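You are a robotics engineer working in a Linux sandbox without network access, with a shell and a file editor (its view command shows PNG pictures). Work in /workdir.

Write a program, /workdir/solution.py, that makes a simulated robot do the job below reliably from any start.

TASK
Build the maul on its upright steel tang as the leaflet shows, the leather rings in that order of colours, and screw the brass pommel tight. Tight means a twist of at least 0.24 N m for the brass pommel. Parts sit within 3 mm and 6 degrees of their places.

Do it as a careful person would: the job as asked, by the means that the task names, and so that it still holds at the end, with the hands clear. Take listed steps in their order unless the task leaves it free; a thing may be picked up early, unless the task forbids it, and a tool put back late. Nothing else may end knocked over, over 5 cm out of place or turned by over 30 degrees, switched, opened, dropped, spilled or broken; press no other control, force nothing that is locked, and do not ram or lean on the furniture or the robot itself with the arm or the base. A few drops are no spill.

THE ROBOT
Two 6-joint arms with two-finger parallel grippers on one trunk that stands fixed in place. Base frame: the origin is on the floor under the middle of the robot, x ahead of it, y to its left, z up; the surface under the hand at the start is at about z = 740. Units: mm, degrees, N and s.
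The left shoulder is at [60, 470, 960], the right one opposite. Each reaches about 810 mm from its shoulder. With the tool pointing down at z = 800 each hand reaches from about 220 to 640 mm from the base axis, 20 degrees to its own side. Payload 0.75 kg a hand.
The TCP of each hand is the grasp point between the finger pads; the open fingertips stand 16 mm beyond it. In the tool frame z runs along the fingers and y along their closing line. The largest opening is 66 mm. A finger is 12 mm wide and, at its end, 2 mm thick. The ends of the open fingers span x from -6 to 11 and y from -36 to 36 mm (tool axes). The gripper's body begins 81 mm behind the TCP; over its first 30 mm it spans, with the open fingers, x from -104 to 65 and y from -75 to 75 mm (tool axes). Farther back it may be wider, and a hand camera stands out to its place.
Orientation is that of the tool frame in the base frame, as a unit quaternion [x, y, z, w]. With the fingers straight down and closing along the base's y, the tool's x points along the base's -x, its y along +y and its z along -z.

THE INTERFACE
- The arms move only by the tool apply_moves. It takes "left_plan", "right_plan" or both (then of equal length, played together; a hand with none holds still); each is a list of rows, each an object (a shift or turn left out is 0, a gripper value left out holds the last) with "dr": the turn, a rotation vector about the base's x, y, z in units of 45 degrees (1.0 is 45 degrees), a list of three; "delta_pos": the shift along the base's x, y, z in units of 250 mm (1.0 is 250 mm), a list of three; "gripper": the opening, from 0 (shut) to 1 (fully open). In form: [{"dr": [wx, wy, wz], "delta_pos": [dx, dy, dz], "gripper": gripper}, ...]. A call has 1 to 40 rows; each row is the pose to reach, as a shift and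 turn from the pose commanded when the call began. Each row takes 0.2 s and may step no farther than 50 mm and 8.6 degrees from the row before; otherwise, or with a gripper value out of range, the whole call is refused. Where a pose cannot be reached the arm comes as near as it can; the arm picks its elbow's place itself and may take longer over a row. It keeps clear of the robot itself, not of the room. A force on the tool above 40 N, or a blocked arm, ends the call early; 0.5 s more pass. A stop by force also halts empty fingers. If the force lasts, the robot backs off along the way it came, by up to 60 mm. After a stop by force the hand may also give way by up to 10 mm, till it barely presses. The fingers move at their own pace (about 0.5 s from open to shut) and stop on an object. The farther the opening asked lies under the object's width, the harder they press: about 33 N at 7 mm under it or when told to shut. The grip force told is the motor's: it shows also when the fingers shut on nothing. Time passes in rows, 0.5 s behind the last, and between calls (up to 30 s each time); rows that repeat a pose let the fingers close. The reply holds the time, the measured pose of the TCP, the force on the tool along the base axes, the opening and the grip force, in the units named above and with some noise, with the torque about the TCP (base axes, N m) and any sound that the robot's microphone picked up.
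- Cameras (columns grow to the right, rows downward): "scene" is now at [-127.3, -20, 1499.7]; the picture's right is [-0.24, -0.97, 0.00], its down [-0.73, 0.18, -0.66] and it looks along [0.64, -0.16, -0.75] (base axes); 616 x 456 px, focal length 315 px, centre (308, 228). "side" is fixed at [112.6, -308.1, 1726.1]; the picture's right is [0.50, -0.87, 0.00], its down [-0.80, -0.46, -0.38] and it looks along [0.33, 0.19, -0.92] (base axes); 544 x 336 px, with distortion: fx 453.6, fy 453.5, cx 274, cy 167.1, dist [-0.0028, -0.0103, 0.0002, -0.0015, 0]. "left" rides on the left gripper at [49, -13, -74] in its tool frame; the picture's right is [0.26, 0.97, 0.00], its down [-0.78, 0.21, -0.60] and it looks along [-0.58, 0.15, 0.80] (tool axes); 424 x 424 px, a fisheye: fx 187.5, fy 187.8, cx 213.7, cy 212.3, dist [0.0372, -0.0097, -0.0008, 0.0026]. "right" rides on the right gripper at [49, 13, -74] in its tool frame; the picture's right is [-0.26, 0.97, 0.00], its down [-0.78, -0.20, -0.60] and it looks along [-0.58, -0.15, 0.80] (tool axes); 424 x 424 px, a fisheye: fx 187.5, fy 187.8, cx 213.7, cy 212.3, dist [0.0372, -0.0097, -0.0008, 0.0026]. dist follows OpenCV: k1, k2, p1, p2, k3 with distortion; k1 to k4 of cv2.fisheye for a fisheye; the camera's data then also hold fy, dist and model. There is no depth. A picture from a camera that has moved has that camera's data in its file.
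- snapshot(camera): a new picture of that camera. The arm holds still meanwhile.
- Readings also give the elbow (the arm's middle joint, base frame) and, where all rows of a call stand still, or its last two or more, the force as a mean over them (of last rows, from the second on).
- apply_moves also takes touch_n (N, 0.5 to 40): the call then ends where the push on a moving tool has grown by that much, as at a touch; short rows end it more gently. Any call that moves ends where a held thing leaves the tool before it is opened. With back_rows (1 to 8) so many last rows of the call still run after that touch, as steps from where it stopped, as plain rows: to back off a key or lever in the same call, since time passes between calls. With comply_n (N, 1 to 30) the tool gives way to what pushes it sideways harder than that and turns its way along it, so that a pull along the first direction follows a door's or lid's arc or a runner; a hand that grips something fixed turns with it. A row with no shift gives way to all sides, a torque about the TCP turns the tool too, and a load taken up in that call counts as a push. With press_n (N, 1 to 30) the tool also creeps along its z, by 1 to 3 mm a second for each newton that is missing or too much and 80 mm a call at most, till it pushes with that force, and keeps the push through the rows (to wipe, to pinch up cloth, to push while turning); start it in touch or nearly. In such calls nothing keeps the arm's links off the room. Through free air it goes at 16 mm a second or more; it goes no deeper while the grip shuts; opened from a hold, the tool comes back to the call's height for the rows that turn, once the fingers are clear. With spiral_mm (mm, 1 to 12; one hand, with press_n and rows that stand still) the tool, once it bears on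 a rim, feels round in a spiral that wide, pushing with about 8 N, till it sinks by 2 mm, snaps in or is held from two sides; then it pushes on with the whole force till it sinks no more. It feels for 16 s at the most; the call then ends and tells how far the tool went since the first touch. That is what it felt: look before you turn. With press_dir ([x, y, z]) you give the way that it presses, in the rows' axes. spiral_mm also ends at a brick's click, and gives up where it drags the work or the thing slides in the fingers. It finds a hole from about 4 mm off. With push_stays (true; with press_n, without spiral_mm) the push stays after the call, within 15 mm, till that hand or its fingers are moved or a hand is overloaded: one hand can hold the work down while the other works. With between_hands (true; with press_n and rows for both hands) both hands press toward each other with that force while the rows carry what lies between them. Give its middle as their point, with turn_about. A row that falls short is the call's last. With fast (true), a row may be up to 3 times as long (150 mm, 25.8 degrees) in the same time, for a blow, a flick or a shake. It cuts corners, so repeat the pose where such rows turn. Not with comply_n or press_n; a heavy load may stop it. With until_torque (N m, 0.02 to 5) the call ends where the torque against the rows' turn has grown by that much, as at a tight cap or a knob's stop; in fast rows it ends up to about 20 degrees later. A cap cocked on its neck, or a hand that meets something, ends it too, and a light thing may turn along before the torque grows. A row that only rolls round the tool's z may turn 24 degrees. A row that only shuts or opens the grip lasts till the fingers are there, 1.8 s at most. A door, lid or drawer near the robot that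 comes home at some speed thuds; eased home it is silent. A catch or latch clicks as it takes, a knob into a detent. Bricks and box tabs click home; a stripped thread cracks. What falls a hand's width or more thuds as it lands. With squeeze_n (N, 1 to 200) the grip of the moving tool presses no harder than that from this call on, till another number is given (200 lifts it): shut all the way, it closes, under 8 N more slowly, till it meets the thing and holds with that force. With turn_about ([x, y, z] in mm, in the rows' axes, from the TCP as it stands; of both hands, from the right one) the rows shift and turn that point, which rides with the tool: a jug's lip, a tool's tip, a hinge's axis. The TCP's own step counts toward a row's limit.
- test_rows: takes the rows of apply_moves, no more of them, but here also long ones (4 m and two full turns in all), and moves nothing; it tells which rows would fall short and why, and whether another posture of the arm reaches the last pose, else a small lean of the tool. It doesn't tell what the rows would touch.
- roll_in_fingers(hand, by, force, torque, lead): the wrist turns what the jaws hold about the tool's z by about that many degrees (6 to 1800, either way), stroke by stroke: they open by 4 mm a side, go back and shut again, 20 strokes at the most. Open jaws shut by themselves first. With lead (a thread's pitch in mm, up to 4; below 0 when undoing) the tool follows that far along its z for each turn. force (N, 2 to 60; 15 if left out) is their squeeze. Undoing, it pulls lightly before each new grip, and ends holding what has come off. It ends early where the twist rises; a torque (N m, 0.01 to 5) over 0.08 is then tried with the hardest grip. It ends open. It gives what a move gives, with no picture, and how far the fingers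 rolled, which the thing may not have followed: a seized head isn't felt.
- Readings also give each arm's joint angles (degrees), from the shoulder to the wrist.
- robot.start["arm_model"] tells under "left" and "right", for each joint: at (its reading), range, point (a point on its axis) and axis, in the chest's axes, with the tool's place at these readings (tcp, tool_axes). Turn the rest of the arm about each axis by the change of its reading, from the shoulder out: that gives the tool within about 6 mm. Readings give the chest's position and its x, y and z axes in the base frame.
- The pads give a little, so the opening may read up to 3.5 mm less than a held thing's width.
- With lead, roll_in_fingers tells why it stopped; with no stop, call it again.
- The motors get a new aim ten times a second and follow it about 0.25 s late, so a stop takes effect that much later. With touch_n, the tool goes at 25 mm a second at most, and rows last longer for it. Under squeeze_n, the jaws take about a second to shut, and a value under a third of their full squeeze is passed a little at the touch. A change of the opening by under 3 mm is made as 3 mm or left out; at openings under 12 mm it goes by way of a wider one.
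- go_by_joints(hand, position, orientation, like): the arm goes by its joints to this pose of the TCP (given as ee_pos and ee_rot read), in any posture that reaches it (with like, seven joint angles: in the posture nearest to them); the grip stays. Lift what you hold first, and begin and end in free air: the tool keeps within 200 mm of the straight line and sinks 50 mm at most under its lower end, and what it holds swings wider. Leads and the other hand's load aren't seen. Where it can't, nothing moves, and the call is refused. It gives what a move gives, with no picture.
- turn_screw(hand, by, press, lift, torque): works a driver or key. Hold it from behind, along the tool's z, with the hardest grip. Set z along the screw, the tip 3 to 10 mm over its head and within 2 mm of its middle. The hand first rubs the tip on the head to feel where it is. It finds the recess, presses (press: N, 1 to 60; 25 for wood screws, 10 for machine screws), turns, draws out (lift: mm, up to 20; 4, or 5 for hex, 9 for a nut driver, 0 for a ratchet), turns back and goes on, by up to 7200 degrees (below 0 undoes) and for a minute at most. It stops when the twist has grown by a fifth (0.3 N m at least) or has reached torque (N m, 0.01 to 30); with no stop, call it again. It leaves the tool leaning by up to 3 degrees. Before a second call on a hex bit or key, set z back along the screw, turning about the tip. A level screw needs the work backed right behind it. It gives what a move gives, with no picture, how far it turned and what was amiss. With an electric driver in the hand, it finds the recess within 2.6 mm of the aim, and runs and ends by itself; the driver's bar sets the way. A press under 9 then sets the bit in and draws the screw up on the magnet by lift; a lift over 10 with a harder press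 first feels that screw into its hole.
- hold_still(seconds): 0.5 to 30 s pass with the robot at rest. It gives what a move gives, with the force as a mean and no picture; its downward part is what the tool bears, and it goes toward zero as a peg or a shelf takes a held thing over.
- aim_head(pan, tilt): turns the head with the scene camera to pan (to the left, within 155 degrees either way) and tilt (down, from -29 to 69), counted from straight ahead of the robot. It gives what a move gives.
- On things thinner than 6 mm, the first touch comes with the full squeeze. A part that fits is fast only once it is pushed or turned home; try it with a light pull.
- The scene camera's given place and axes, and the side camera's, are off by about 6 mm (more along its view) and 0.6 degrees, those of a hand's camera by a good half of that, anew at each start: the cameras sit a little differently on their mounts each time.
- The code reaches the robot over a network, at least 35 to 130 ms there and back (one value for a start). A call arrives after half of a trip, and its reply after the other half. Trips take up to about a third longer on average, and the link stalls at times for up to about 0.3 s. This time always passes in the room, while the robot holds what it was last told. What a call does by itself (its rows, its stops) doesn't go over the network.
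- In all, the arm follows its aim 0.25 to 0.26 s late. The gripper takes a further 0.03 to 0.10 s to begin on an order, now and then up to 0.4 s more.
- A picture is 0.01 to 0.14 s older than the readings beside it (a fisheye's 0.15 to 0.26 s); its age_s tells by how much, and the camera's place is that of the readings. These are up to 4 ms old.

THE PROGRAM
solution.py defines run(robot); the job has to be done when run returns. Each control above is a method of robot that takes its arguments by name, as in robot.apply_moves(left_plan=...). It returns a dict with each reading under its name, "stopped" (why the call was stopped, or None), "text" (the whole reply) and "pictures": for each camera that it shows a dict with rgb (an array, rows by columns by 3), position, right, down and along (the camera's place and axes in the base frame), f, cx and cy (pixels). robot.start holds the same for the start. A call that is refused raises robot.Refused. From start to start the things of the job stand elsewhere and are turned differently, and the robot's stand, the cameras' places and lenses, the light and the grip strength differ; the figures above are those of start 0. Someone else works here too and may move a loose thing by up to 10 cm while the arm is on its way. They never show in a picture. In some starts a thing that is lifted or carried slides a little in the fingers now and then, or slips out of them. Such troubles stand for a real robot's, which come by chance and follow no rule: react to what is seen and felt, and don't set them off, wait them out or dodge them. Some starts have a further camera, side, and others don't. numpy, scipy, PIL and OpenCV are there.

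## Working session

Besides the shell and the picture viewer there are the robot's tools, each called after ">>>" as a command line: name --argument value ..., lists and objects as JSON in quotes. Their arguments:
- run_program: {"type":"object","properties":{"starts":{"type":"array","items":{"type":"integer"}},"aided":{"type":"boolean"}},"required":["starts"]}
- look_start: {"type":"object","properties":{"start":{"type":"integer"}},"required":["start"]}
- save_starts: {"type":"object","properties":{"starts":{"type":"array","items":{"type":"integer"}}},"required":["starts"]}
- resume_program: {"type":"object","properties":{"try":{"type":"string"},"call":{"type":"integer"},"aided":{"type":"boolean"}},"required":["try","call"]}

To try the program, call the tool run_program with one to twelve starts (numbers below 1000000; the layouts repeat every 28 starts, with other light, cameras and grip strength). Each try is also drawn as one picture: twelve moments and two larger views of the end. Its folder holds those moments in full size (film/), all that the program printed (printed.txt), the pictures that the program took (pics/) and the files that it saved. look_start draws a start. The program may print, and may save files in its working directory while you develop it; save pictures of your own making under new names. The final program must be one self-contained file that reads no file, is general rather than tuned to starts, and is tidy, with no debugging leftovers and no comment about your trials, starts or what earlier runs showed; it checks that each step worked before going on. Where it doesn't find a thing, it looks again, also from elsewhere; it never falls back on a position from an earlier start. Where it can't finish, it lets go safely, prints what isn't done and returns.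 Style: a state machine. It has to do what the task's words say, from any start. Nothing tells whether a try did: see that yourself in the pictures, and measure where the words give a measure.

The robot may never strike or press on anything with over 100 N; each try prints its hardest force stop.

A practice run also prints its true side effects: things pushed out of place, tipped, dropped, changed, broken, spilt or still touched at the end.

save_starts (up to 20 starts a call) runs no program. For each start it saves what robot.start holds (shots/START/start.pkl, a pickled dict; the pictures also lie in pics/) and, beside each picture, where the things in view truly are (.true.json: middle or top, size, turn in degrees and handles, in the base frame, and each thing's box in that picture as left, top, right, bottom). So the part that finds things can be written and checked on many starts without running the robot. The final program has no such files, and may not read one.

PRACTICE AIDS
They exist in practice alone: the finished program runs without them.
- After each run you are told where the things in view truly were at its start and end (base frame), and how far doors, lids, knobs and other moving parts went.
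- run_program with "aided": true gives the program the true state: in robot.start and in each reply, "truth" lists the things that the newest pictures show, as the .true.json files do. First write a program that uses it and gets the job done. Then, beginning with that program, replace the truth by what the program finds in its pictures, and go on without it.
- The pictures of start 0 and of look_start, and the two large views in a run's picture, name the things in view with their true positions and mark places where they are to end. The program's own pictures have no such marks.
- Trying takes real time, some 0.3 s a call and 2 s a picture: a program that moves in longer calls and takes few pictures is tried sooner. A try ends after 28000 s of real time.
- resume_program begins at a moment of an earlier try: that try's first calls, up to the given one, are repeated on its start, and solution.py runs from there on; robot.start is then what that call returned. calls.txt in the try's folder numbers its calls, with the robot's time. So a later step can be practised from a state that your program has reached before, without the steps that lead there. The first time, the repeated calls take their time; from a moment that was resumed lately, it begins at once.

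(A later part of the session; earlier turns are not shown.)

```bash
# Where a part is tried on the tang's tip, ahead of and beside where the pictures put it.
PROBES = [(0, 0), (0, 0), (-2.5, 0), (2.5, 0), (0, 2.5), (0, -2.5), (-4.5, 1.5), (4.5, -1.5), (-3, -3.5), (3, 3.5)]
PITCH, POMMEL_SINK, TIGHT = 1.25, 5.7, 0.35
MOST_MISHAPS, MOST_GRASPS = 16, 60


class Job:
    """The state machine: each state is a method that returns the next one."""

    def __init__(self, robot):
        self.robot, self.bench = robot, Bench(robot)
        self.scene, self.views, self.steps = None, [], []
        self.arm, self.grasp, self.lost_at = None, None, np.zeros(3)
        self.mishaps, self.grasps, self.turned, self.tight = 0, 0, 0.0, False

    @property
    def wanted(self):
        return self.steps[len(self.bench.stack)]

    def run(self):
        state = self.make_room
        while state:
            try:
                state = state()
            except (Trouble, self.robot.Refused) as trouble:
                print("%s: %s" % (state.__name__, trouble))
                self.mishaps += 1
                if state == self.finish:
                    break
                state = self.recover if self.mishaps < MOST_MISHAPS else self.finish
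        left = [kind.name for kind in self.steps[len(self.bench.stack):]] if self.steps else ["all parts"]
        if self.tight:
            print("Done: the maul is built and its pommel is tight.")
        else:
            print("Not done: %s." % ("putting on " + ", ".join(left) if left else "tightening the pommel"))

    # ---- getting to know the workplace

    def make_room(self):
        for arm in self.bench.arms:
            arm.glide(shifted(arm.pose, max(1080 - arm.pose[2, 3], 5) * Z), 30, free=False)
            arm.follow(np.linspace(arm.q, arm.rest, 20), free=False)
            arm.jump(arm.rest)
        return self.locate

    def locate(self):
        """Finds the board and the leaflet with the head's camera."""
        for pan, tilt in HEAD_AIMS:
            self.robot.aim_head(pan=pan, tilt=tilt)
            view = self.bench.snapshot("scene")
            board = find_board(view)
            if board is None:
                continue
            register(view, inverse(board) @ view.pose, np.eye(4), np.diag([1.0, 1, 1, 400, 400, 400]))
            self.bench.card = find_card(view)
            if self.bench.card is not None:
                self.scene = view
                for arm in self.bench.arms:
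                    arm.model.shoulder = inverse(board) @ arm.model.shoulder
                return self.calibrate
        raise Trouble("the board and the leaflet do not show")

    def look_from(self, arm, lookout):
        """A picture from a lookout, drawn in toward the shoulder as far as need be; None if out of reach."""
        x, y, z, yaw, tilt = lookout
        side = -arm.mirror[0]
        pose = pose_of(attitude(side * yaw, tilt), [x, side * y, z])
        for inward in np.arange(0, 150, 10):
            nearer = shifted(pose, inward * unit((arm.base - pose[:3, 3]) * [1, 1, 0]))
            q = arm.joints(nearer)
            if q[2] > 35 and joint_room(q) > 0 and self.bench.clearance(arm.balls(q), [TANG]).min() > 30:
                self.bench.travel(arm, nearer)
                return self.bench.look(arm)
        return None

    def calibrate(self):
        """Learns where each hand and its camera truly are, and sees the parts on the way."""
        for arm in self.bench.arms:
            views = []
            for lookout in LOOKOUTS:
                views += filter(None, [self.look_from(arm, lookout)])
                if len(views) >= 3 and not arm.mount_known:
                    arm.place_camera(views)
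            self.views += views
        self.bench.review(self.views)
        return self.read_leaflet

    def read_leaflet(self):
        further = [(arm, (x, y, 990, yaw, 65)) for x, y, yaw in ((60, 140, -10), (40, 90, -40))
                   for arm in self.bench.arms]
        while True:
            rings = [read_ring([self.scene] + self.views, self.bench.card, step) for step in RING_STEPS]
            if all(rings):
                self.steps = [HEAD, COLLAR, *rings, POMMEL]
                print("The leaflet's rings:", ", ".join(ring.colour for ring in rings))
                return self.choose
            if not further:
                raise Trouble("the leaflet cannot be read")
            self.views += filter(None, [self.look_from(*further.pop(0))])

    def search(self):
        """Looks over the table until the wanted part shows, starting near where one was last lost."""
        bench, known = self.bench, list(self.bench.loose)
        for arm in sorted(bench.arms, key=lambda one: length(one.base - self.lost_at)):
            lost_at = self.lost_at[:2] * [1, -arm.mirror[0]]
            views = []
            for lookout in sorted(LOOKOUTS[:5] + MORE_LOOKOUTS, key=lambda place: length(place[:2] - lost_at)):
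                views += filter(None, [self.look_from(arm, lookout)])
                bench.review(views[-2:])
                if any(part.kind is self.wanted and not part.among(known) for part in bench.loose):
                    return self.choose
        if any(part.kind is self.wanted for part in bench.loose):
            return self.choose
        raise Trouble("the %s is nowhere to be seen" % self.wanted.name)

    # ---- putting a part on

    def choose(self):
        bench = self.bench
        if len(bench.stack) == len(self.steps):
            return self.screw
        parts = [part for part in bench.loose if part.kind is self.wanted]
        grasps = list(filter(None, (plan_grasp(bench, arm, part) for part in parts for arm in bench.arms)))
        self.grasps += 1
        if self.grasps > MOST_GRASPS:
            return self.finish
        if not grasps:
            bench.loose = [part for part in bench.loose if part not in parts]
            return self.search
        self.grasp = max(grasps, key=lambda grasp: grasp.merit + 60 * min(grasp.part.support, 0.75))
        self.arm = self.grasp.arm
        return self.approach

    def approach(self):
        """Goes over the chosen part and plans the grasp anew from what shows there."""
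        bench, arm, grasp = self.bench, self.arm, self.grasp
        arm.grip(opening_for(self.wanted))
        for _ in range(3):
            bench.travel(arm, raised(grasp.pose, HOVER))
            bench.review([bench.look(arm)])
            self.lost_at = grasp.part.centre
            part = grasp.part.among(bench.loose, 25)
            grasp = part and plan_grasp(bench, arm, part, arm.pose)
            if not grasp:
                return self.choose
            change = twist_to(raised(grasp.pose, HOVER), arm.pose)
            if length(change[:3]) < 12 and length(change[3:]) < 12:
                self.grasp = grasp
                return self.pick
        raise Trouble("the %s does not keep its place" % self.wanted.name)

    def pick(self):
        bench, arm, grasp, kind = self.bench, self.arm, self.grasp, self.wanted
        arm.glide(raised(grasp.pose, 14))
        view = bench.look(arm)
        part = fit_part([view], grasp.part, np.diag(np.square([0.1, 0.1, 0.1, 1.5, 1.5, 0.2])), (4, 2, 1.5))
        if part.support < 0.2:
            raise Trouble("the %s is not where it was" % kind.name)
        pose = shifted(grasp.pose, part.centre - grasp.part.centre)
        arm.glide(raised(pose, 5), 6)
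        arm.settle(pose, 1.2, 0.8, 4)
        arm.grip(0)
        bench.loose.remove(grasp.part)
        held = part.moved(inverse(arm.pose))
        upward = 1 if held.axis @ in_hand(kind, 40).axis > 0 or kind is POMMEL else -1
        arm.held = Part(kind, held.centre * [1, 0, 1], upward * unit(held.axis * [1, 0, 1]))
        arm.check_hold()
        arm.glide(raised(pose, HOVER))
        return self.thread if grasp.direct else self.lay_down

    def lay_down(self):
        """Lays the held part flat on the mat, where it can be taken so as to go on the tang."""
        bench, arm, kind = self.bench, self.arm, self.arm.held.kind
        bench.look_at_load(arm)
        pose = plan_laying(bench, arm)
        bench.travel(arm, raised(pose, HOVER))
        bench.review([bench.look_at_load(arm)])
        part = arm.held.moved(pose)
        if any(other.distance(part.centre) < kind.radius + 8 for other in bench.loose):
            raise Trouble("the spot for the %s is taken" % kind.name)
        pose = shifted(pose, (MAT_Z - part.surface()[:, 2].min()) * Z)
        arm.glide(shifted(pose, 6 * Z))
        arm.glide(shifted(pose, -1 * Z), 4, free=False)
        bench.loose.append(Part(kind, arm.load.centre * [1, 1, 0] + (MAT_Z + kind.height / 2) * Z, Z))
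        arm.release(opening_for(kind))
        arm.glide(raised(pose, HOVER), free=False)
        bench.review([bench.look(arm)])
        return self.choose

    def over_tang(self, bottom, yaw, offset=(0, 0)):
        held = self.arm.held
        return upright(held, about(Z, yaw) @ np.r_[offset, bottom + held.kind.height / 2], yaw)

    def thread(self):
        """Brings the held part over the tang and tries until the tip is in its hole."""
        bench, arm, kind = self.bench, self.arm, self.wanted
        plan = plan_threading(bench, arm, arm.held)
        if plan:
            bench.travel(arm, self.over_tang(TANG_TOP + TANG_HOVER, plan[0]))
        depth = POMMEL_SINK / 2 if kind is POMMEL else 5
        for probe in PROBES:
            for height in (14, 9):
                if plan:
                    arm.glide(self.over_tang(TANG_TOP + height, plan[0], probe))
                    bench.look_at_load(arm)
                    plan = plan_threading(bench, arm, arm.held) and plan
            if not plan:
                return self.lay_down
            arm.settle(self.over_tang(TANG_TOP + 4, plan[0], probe), 0.7, 2.0, 5)
            for sink in (4, 9, 14):
                arm.glide(self.over_tang(TANG_TOP - sink, plan[0], probe), 3, free=False)
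                if arm.load.bottom < TANG_TOP - depth and sink > 4:
                    return self.lower
        arm.glide(self.over_tang(TANG_TOP + TANG_HOVER, plan[0]))
        print("The %s does not go on the tang from this grasp." % kind.name)
        self.mishaps += 1
        return self.lay_down

    def lower(self):
        """Guides the part down the tang to its seat and lets go."""
        arm, kind, seat = self.arm, self.wanted, self.bench.seat
        if kind is not POMMEL:
            yaw = yaw_of(arm.pose)
            if arm.load.bottom > seat + 20:
                arm.glide(self.over_tang(seat + 12, yaw), 10, free=False)
            for sink in (1, 6, 12):
                if arm.load.bottom > seat + 1.5:
                    arm.glide(self.over_tang(seat - sink, yaw), 4, free=False)
        arm.release(opening_for(kind) + 2)
        arm.withdraw()
        return self.inspect

    def inspect(self):
        """Makes sure that the part sits on the stack."""
        bench, arm, kind = self.bench, self.arm, self.wanted
        bottom = TANG_TOP - POMMEL_SINK if kind is POMMEL else bench.seat
        part = Part(kind, (bottom + kind.height / 2) * Z, Z)
        for aside, tilt in ((None, None), (0, 45), (25, 55), (-25, 55)):
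            if tilt:
                pose = upright(in_hand(kind, tilt), part.centre, arm.bearing + aside)
                pose = shifted(pose, -70 * pose[:3, 2])
                if joint_room(arm.joints(pose)) < 0:
                    continue
                bench.travel(arm, pose)
            seen = fit_stacked(bench.look(arm), part)
            if seen.support > 0.35 and length(seen.centre - part.centre) < 4:
                bench.stack.append(part)
                return self.choose
        print("The %s is not on the tang." % kind.name)
        self.mishaps += 1
        return self.search

    # ---- screwing the pommel

    def screw(self):
        """Turns the pommel clockwise stroke by stroke until it is down and resists twice in a row."""
        bench, pommel = self.bench, self.bench.stack[-1]
        seated = bench.seat - POMMEL.height / 2
        arm, held, first, last = plan_strokes(bench, pommel.centre)
        self.arm = arm

        def swing(start, end, lower=0.0, **options):
            yaws = np.linspace(start, end, int(abs(end - start) / 3) + 2)[1:]
            return arm.follow(arm.joints(upright(held, pommel.centre - lower * Z, yaws)), **options)

        pose = upright(held, pommel.centre, (first + last) / 2)
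        arm.grip(opening_for(POMMEL))
        bench.travel(arm, shifted(pose, -50 * pose[:3, 2]))
        bench.look(arm)
        arm.glide(pose)
        bench.look(arm)
        stops, limit = 0, self.turned + 360 * (pommel.centre[2] - seated) / PITCH + 900
        while self.turned < limit:
            swing(yaw_of(arm.pose, (first + last) / 2), first, step=44)
            arm.settle(upright(held, pommel.centre, first), 1.2, 1.2, 3)
            arm.grip(0)
            if abs(arm.opening - 2 * POMMEL.radius) > 5:
                raise Trouble("the fingers do not close on the pommel")
            resisted = not swing(first, last, 1.5 * (self.turned < 300), step=36, free=False, until_torque=TIGHT)
            turned = first - yaw_of(arm.pose, (first + last) / 2)
            arm.grip(opening_for(POMMEL))
            self.turned += turned
            pommel.centre = max(pommel.centre[2] - PITCH * turned / 360, seated) * Z
            stops = stops + 1 if resisted else 0
            if stops >= 2 and turned < 30:
                arm.withdraw()
                return self.check_pommel
        arm.withdraw()
        raise Trouble("the pommel does not come tight")

    def check_pommel(self):
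        pommel = self.bench.stack[-1]
        seated = Part(POMMEL, (self.bench.seat - POMMEL.height / 2) * Z, Z)
        seen = fit_stacked(self.bench.look(self.arm), seated)
        if seen.support > 0.35 and seen.centre[2] > seated.centre[2] + 3:
            pommel.centre = seen.centre[2] * Z
            raise Trouble("the pommel has stuck above its seat")
        self.tight = True
        return self.finish

    # ---- trouble and the end

    def recover(self):
        """Gets the hand clear after a step has failed, and picks the job up again."""
        arm = self.arm
        if not self.scene:
            return self.locate
        if not self.steps:
            return self.read_leaflet if self.views else self.calibrate
        if arm is None:
            return self.choose
        if arm.held:
            load = arm.load
            at_tang = length(load.centre[:2]) < 15
            if arm.holds():
                if at_tang and load.bottom < TANG_TOP - 5:
                    return self.lower
                arm.glide(shifted(arm.pose, 20 * Z), free=False)
                return self.lay_down
            self.lost_at = load.centre
            arm.release(opening_for(load.kind))
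            arm.withdraw()
            return self.inspect if at_tang else self.search
        arm.grip(max(arm.opening, opening_for(POMMEL)))
        arm.withdraw()
        self.bench.review([self.bench.look(arm)])
        return self.choose

    def finish(self):
        """Sets down anything that is still held and parks both arms."""
        arm = self.arm
        if arm and arm.held:
            if arm.holds() and arm.load.bottom > MAT_Z + 5:
                arm.glide(shifted(arm.pose, (MAT_Z - arm.load.bottom) * Z), free=False, touch_n=12)
            arm.release(FULL_OPENING)
            arm.withdraw()
        if self.scene:
            for arm in self.bench.arms:
                self.bench.park(arm)
        return None


def run(robot):
    Job(robot).run()
E
python3 - <<'E'
p='/workdir/src/a_geom.py'; s=open(p).read()
s=s.replace('''    def moved(self, pose):''','''    @property
    def bottom(self):
        return self.centre[2] - self.kind.height / 2

    def among(self, parts, within=15.0):
        """The nearest part of this kind in a list, if one is that near."""
        near = [part for part in parts if part.kind is self.kind and length(part.centre - self.centre) < within]
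        return min(near, key=lambda part: length(part.centre - self.centre), default=None)

    def moved(self, pose):''')
s=s.replace('''def slopes(''','''def yaw_of(pose, near=0.0):
    """The yaw of a tool's attitude, within half a turn of near."""
    yaw = np.degrees(np.arctan2(-pose[0, 1], pose[1, 1]))
    return near + (yaw - near + 180) % 360 - 180


def slopes(''')
open(p,'w').write(s+'\n')
p='/workdir/src/b_arm.py'; s=open(p).read()
s=s.replace('''        self.held = None
        self.read(start)''','''        self.held = None
        self.rest = backward(pose_of(attitude(0, 10), [250, 0, 130])) - [10 * self.mirror[0], 0, 0, 0, 0, 0]
        self.read(start)''')
s=s.replace('''        self.mount = inverse(shifted(self.reading, self.shoulder)) @ eye
''','''        self.mount = inverse(shifted(self.reading, self.shoulder)) @ eye
        self.mount_known = False
''')
s=s.replace('''        self.reply = reply
''','')
s=s.replace('''        self.force = np.array(reply[self.side + "_force"])
        self.torque = np.array(reply[self.side + "_wrist_torque"])
''','')
s=s.replace('''    def joints(self, pose):
        return self.model.joints(twisted(pose, -self.correction))
''','''    @property
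    def base(self):
        return self.model.shoulder[:3, 3]

    @property
    def bearing(self):
        """The yaw from the shoulder toward the tang."""
        return np.degrees(np.arctan2(-self.base[1], -self.base[0]))

    @property
    def load(self):
        """The held part in the board's frame."""
        return self.held.moved(self.pose)

    def joints(self, pose):
        return self.model.joints(twisted(pose, -self.correction))

    def place_camera(self, views):
        """Corrects the camera's place on the hand by the fingertips, which stand still in all pictures."""
        still = copy(views[0])
        still.rgb = np.median([view.rgb for view in views], 0).astype(np.float32)
        mount = fit_mount(still, self.mount, self.opening)
        if mount is not None:
            change = self.mount @ inverse(mount)
            self.model.sightings = [(q, pose @ change, trust) for q, pose, trust in self.model.sightings]
            self.mount, self.mount_known = mount, True
''')
s=s.replace('''        """Centres and radii of balls that cover the fingers, the hand and the forearm."""''','''        """Centres and radii of balls that cover the fingers, the hand and the forearm.

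        Without an opening, they are those of the hand as it is, with what it holds.
        """''')
s=s.replace("        if self.held:\n            kind = self.held.kind","        if self.held and opening is None:\n            kind = self.held.kind")
a=s.index("    def send(self"); b=s.index("    def jump(self")
s=s[:a]+'''    def send(self, aims, opening=None, **options):
        """Plays joint aims, one to a row; False if a stop that the options ask for ended them early."""
        for first in range(0, len(aims), 40):
            chunk = aims[first:first + 40]
            rows = [{"dr": (twist[:3] / 45).tolist(), "delta_pos": (twist[3:] / 250).tolist()}
                    for twist in twist_to(forward(chunk), forward(self.aim))]
            if opening is not None:
                rows[0]["gripper"] = min(opening / FULL_OPENING, 1.0)
            reply = self.robot.apply_moves(**{self.side + "_plan": rows}, **options)
            self.read(reply)
            self.aim = chunk[-1].copy()
            if reply["stopped"]:
                self.aim = self.q.copy()
                self.stiction.forget()
                if not options:
                    raise Trouble("the %s arm was stopped: %s" % (self.side, reply["stopped"]))
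                return False
        return True

'''+s[b:]
s=s.replace('''        self.last = (path[0], path[-1], side, free)
''','''        self.check_hold()
''')
a=s.index("    def settle(self")
s=s[:a]+'''    def settle(self, goal, level, height, tries):
        """Corrects until the tool is that near the goal, sideways and in height."""
        for _ in range(tries):
            twist = twist_to(goal, self.pose)
            if length(twist[3:5]) < level and abs(twist[5]) < height and length(twist[:3]) < 1.5:
                break
            self.glide(goal)

    def withdraw(self):
        """Draws the fingers back along themselves or, failing that, upward."""
        for way in (-60 * self.pose[:3, 2], 60 * Z, 30 * Z):
            if joint_room(self.line_to(shifted(self.pose, way))).min() > -5:
                self.glide(shifted(self.pose, way), 18, free=False)
                break

    def grip(self, opening):
        self.send(np.tile(self.aim, (3, 1)), opening)

    def release(self, opening):
        self.held = None
        self.grip(opening)

    def holds(self):
        return -5.5 < self.opening - 2 * self.held.kind.radius < 3

    def check_hold(self):
        if self.held and not self.holds():
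            raise Trouble("the %s is not in the fingers" % self.held.kind.name)


'''
s=s.replace('''    def band(self, q):''','''    def forget(self):
        """After a stop it is unsure what the joints are aimed at."""
        self.covariance[:, 0, 0] += 0.5 ** 2

    def band(self, q):''')
open(p,'w').write(s)
p='/workdir/src/a_geom.py'; s=open(p).read()
s=s.replace("from dataclasses import dataclass","from copy import copy\nfrom dataclasses import dataclass"); open(p,'w').write(s)
p='/workdir/src/c_view.py'; s=open(p).read()
s=s.replace('''        raise Trouble("the fingertips do not show clearly")''','''        return None''')
s=s.replace('''    """Corrects the camera's place on the hand by the dark fingertips in a picture."""''','''    """The camera's place on the hand by the dark fingertips in a picture, if they show clearly."""''')
s=s.replace("    view.fit = (points, edges, errors)\n","")
open(p,'w').write(s)
p='/workdir/src/d_parts.py'; s=open(p).read()
s=s.replace('''    if contrast.max() < 0.2:
        raise Trouble("the leaflet does not show")
    return cards[contrast.argmax()]''','''    return cards[contrast.argmax()] if contrast.max() > 0.25 else None''')
s=s.replace('''    raise Trouble("step %d of the leaflet is not clear" % (step + 1))''','''    return None''')
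s=s.replace('''    """The kind of ring that is drawn in a step of the leaflet."""''','''    """The kind of ring that is drawn in a step of the leaflet, if that is clear."""''')
s=s.replace('''    """The pose of the leaflet's foot, by its light rim against the table."""''','''    """The pose of the leaflet's foot, by its light rim against the table, or None."""''')
s=s.replace("(facing < 0 or part.kind is not POMMEL)","(facing < 0 or part.kind is not POMMEL) & (not part.threaded)")
s=s.replace('''def best_views(''','''def fit_held(view, part, closing):
    """Where a held part is: it can only have slid along the pads or turned between them."""
    along = np.outer(closing, closing)
    spread = np.zeros((6, 6))
    spread[:3, :3] = np.eye(3) + 6.0 ** 2 * along
    spread[3:, 3:] = 0.4 ** 2 * np.eye(3) + 1.5 ** 2 * (np.eye(3) - along) + 2.0 ** 2 * np.outer(Z, Z)
    best = fit_part([view], part, spread, (2.5, 2, 1.5))
    bar = max(best.support + 0.1, SURE)
    for drop, lean in grid((0, 3, 7), (0, -15, 15)) if best.support < 0.8 else ():
        start = Part(part.kind, part.centre - drop * Z, about(closing, lean) @ part.axis)
        fitted = fit_part([view], start, spread, (4, 2, 1.5))
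        if fitted.support > bar:
            best, bar = fitted, fitted.support
    return best if best.support > 0.3 else part


def fit_stacked(view, part):
    return fit_part([view], part, np.diag(np.square([0.3, 0.3, 0.3, 0.7, 0.7, 3])), (4, 2, 1.5))


def best_views(''')
s=s.replace('''        if shown:
            part = recognise(shown, part.kind, part.centre)
        if part.support > SURE:
            kept.append(part)
''','''        seen = recognise(shown, part.kind, part.centre) if shown and shown[0].scale(part.centre) > 0.6 else part
        if seen.support > min(0.3, 0.75 * part.support):
            kept.append(seen if seen.support > SURE else part)
''')
s=s.replace("    worths = np.array([worth(view) for view in views])\n","    worths = np.array([worth(view) for view in views] + [0])\n")
open(p,'w').write(s)
p='/workdir/src/a_geom.py'; s=open(p).read()
s=s.replace('''    def among(self''','''    @property
    def threaded(self):
        return length(self.centre[:2]) < 8 and self.centre[2] < TANG_TOP

    def among(self'''); open(p,'w').write(s)
E
cat > build.sh <<'E'
#!/bin/sh
# usage: build.sh [dev files...]
cd /workdir/src
cat [a-w]_*.py > /workdir/lib.py
cat /workdir/lib.py "$@" > /workdir/solution.py
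python3 -m py_compile /workdir/solution.py
E
cat > src/dev.py <<'E'


# ================= development harness =================
import pickle, time, traceback, sys
np.set_printoptions(precision=1, suppress=True, linewidth=220)
LOG = []; TRACE = []; P = None
def note(tag, **kw): LOG.append(('note', tag, kw))
def say(*a): TRACE.append(' '.join(('%.2f' % x if isinstance(x, (float, np.floating)) else str(x)) for x in a))
class Proxy:
    def __init__(s, robot):
        s._r = robot; s.start = robot.start; s.Refused = robot.Refused; s.truth = robot.start.get('truth'); s.n = 0; s.t = 0; s.last = None
        s.tang = s.truth and np.array([t['centre'] for t in s.truth if t['name'] == 'maul tang'][0]) * [1, 1, 0]
    def __getattr__(s, name):
        def call(**kw):
            r = getattr(s._r, name)(**kw); s.n += 1
            small = {k: v for k, v in r.items() if k != 'pictures'}
            small['pictures'] = {c: {k: (cv2.imencode('.png', v)[1] if k == 'rgb' else v) for k, v in p.items()} for c, p in (r.get('pictures') or {}).items()}
            LOG.append((name, kw, small))
            if name == 'snapshot': s.truth = r.get('truth')
            else:
                s.t = r.get('time', s.t); s.last = r
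                extra = [l for l in r['text'].split('\n') if l and not l.startswith(('left', 'right', 'time', 'chest', 'head'))]
                if extra or r.get('stopped'): say('   >> call', s.n, name, r.get('stopped'), extra)
            return r
        return call
def true_near(part):
    if not P.truth: return None
    L = [t for t in P.truth if part.kind.name.split()[-1] in t['name']]
    if not L: return None
    t = min(L, key=lambda t: length(np.array(t['centre']) - P.tang - part.centre)); return np.array(t['centre']) - P.tang, t['tilt'], t['yaw']
def desc(p):
    t = true_near(p)
    return '%s %s %.0f s%.2f' % (p.kind.name, p.centre, angle_between(p.axis, Z), p.support) + (' err %s tilt %s' % (p.centre - t[0], t[1]) if t else '')
def spy(cls, name, after):
    f = getattr(cls, name)
    def g(*a, **k):
        r = f(*a, **k); after(r, *a, **k); return r
    g.__name__ = name
    setattr(cls, name, g)
ME = sys.modules[__name__] if __name__ in sys.modules else None
def spy_fn(name, after):
    f = globals()[name]
    def g(*a, **k):
        r = f(*a, **k); after(r, *a, **k); return r
    globals()[name] = g
INFO = [None]
spy_fn('register', lambda r, *a: INFO.__setitem__(0, r[1]))
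spy_fn('fit_held', lambda r, v, p, c: (say('   held', desc(r), 'change', r.centre - p.centre), note('held', part=(p.kind.name, p.centre, p.axis), closing=c)))
spy_fn('fit_stacked', lambda r, v, p: (say('   stacked', desc(r)), note('stacked', part=(p.kind.name, p.centre, p.axis))))
def _follow(r, s, path, step=30, free=True, **k):
    goal = twisted(s.model.pose(path[-1]), s.correction)
    note('follow', side=s.side, goal=path[-1], aim=s.aim.copy(), q=s.q.copy(), held=s.held and s.held.kind.name, free=free)
    if not free and s.held: say('     c', s.load.centre - s.held.kind.height / 2 * Z, 'off', twist_to(s.pose, goal)[3:], np.array(P.last[s.side + '_force']))
spy(Arm, 'follow', _follow)
spy(Arm, 'place_camera', lambda r, s, v: say('   mount', s.side, s.mount_known, s.mount[:3, 3]))
spy(Bench, 'look', lambda v, s, arm: (note('look', side=arm.side, q=arm.q.copy(), pose=v.pose.copy(), mount=arm.mount.copy(), info=INFO[0], corr=arm.correction.copy(), opening=arm.opening, held=arm.held and arm.held.kind.name), INFO[0].any() or say('   unregistered', P.n)))
def _review(r, views, parts, fixed, card):
    for p in r:
        if not p.among(parts): say('   +', desc(p))
    for p in parts:
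        if not p.among(r): say('   -', desc(p))
spy_fn('review', _review)
def _state(name):
    f = getattr(Job, name)
    def g(s):
        say('%s [call %d, %.0f s]' % (name, P.n, P.t), *((s.arm.side, desc(s.grasp.part), 'direct' if s.grasp.direct else 'relay', 'merit', s.grasp.merit, 'yaw', int(yaw_of(s.grasp.pose)), 'tilt', int(angle_between(s.grasp.pose[:3, 2], -Z))) if name in ('approach', 'pick') else ()))
        note('state', name=name)
        try: r = f(s)
        except Exception as e: say('   !!', repr(e)); raise
        if name == 'locate': note('scene', pose=s.scene.pose, card=s.bench.card)
        if name == 'pick': say('   width', s.arm.opening, 'held', s.arm.held.centre)
        return r
    g.__name__ = name; setattr(Job, name, g)
for _n in 'make_room locate calibrate read_leaflet search choose approach pick lay_down thread lower inspect screw check_pommel recover finish'.split(): _state(_n)
_run = run
def run(robot):
    global P
    P = Proxy(robot); t = time.process_time(); del LOG[:], TRACE[:]
    try: _run(P)
    except Exception: print(traceback.format_exc()[-900:])
    finally:
        print('calls', P.n, 'time %.0f cpu %.0f' % (P.t, time.process_time() - t))
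        pickle.dump((robot.start, LOG), open('log.pkl', 'wb')); open('trace.txt', 'w').write('\n'.join(TRACE) + '\n')
E
sh build.sh dev.py && echo built
```

```text
built
```

```bash
cd /workdir; ls; wc -l src/*.py fake.py logs.py; cat build.sh; nproc; free -g
```

```text
__pycache__
build.sh
cam0.py
fake.py
lib.py
lib0.py
logs.py
mont.py
pics
runs
shots
solution.py
src
start0
v
vis0.py
   184 src/a_geom.py
   321 src/b_arm.py
   249 src/c_view.py
   332 src/d_parts.py
    83 src/dev.py
   229 src/e_bench.py
   353 src/f_job.py
    53 src/x1.py
   124 src/x2.py
    30 src/x3.py
    73 fake.py
    31 logs.py
  2062 total
#!/bin/sh
# usage: build.sh [dev files...]
cd /workdir/src
cat [a-w]_*.py > /workdir/lib.py
cat /workdir/lib.py "$@" > /workdir/solution.py
python3 -m py_compile /workdir/solution.py
2
               total        used        free      shared  buff/cache   available
Mem:               3           0           3           0           0           3
Swap:              0           0           0
```

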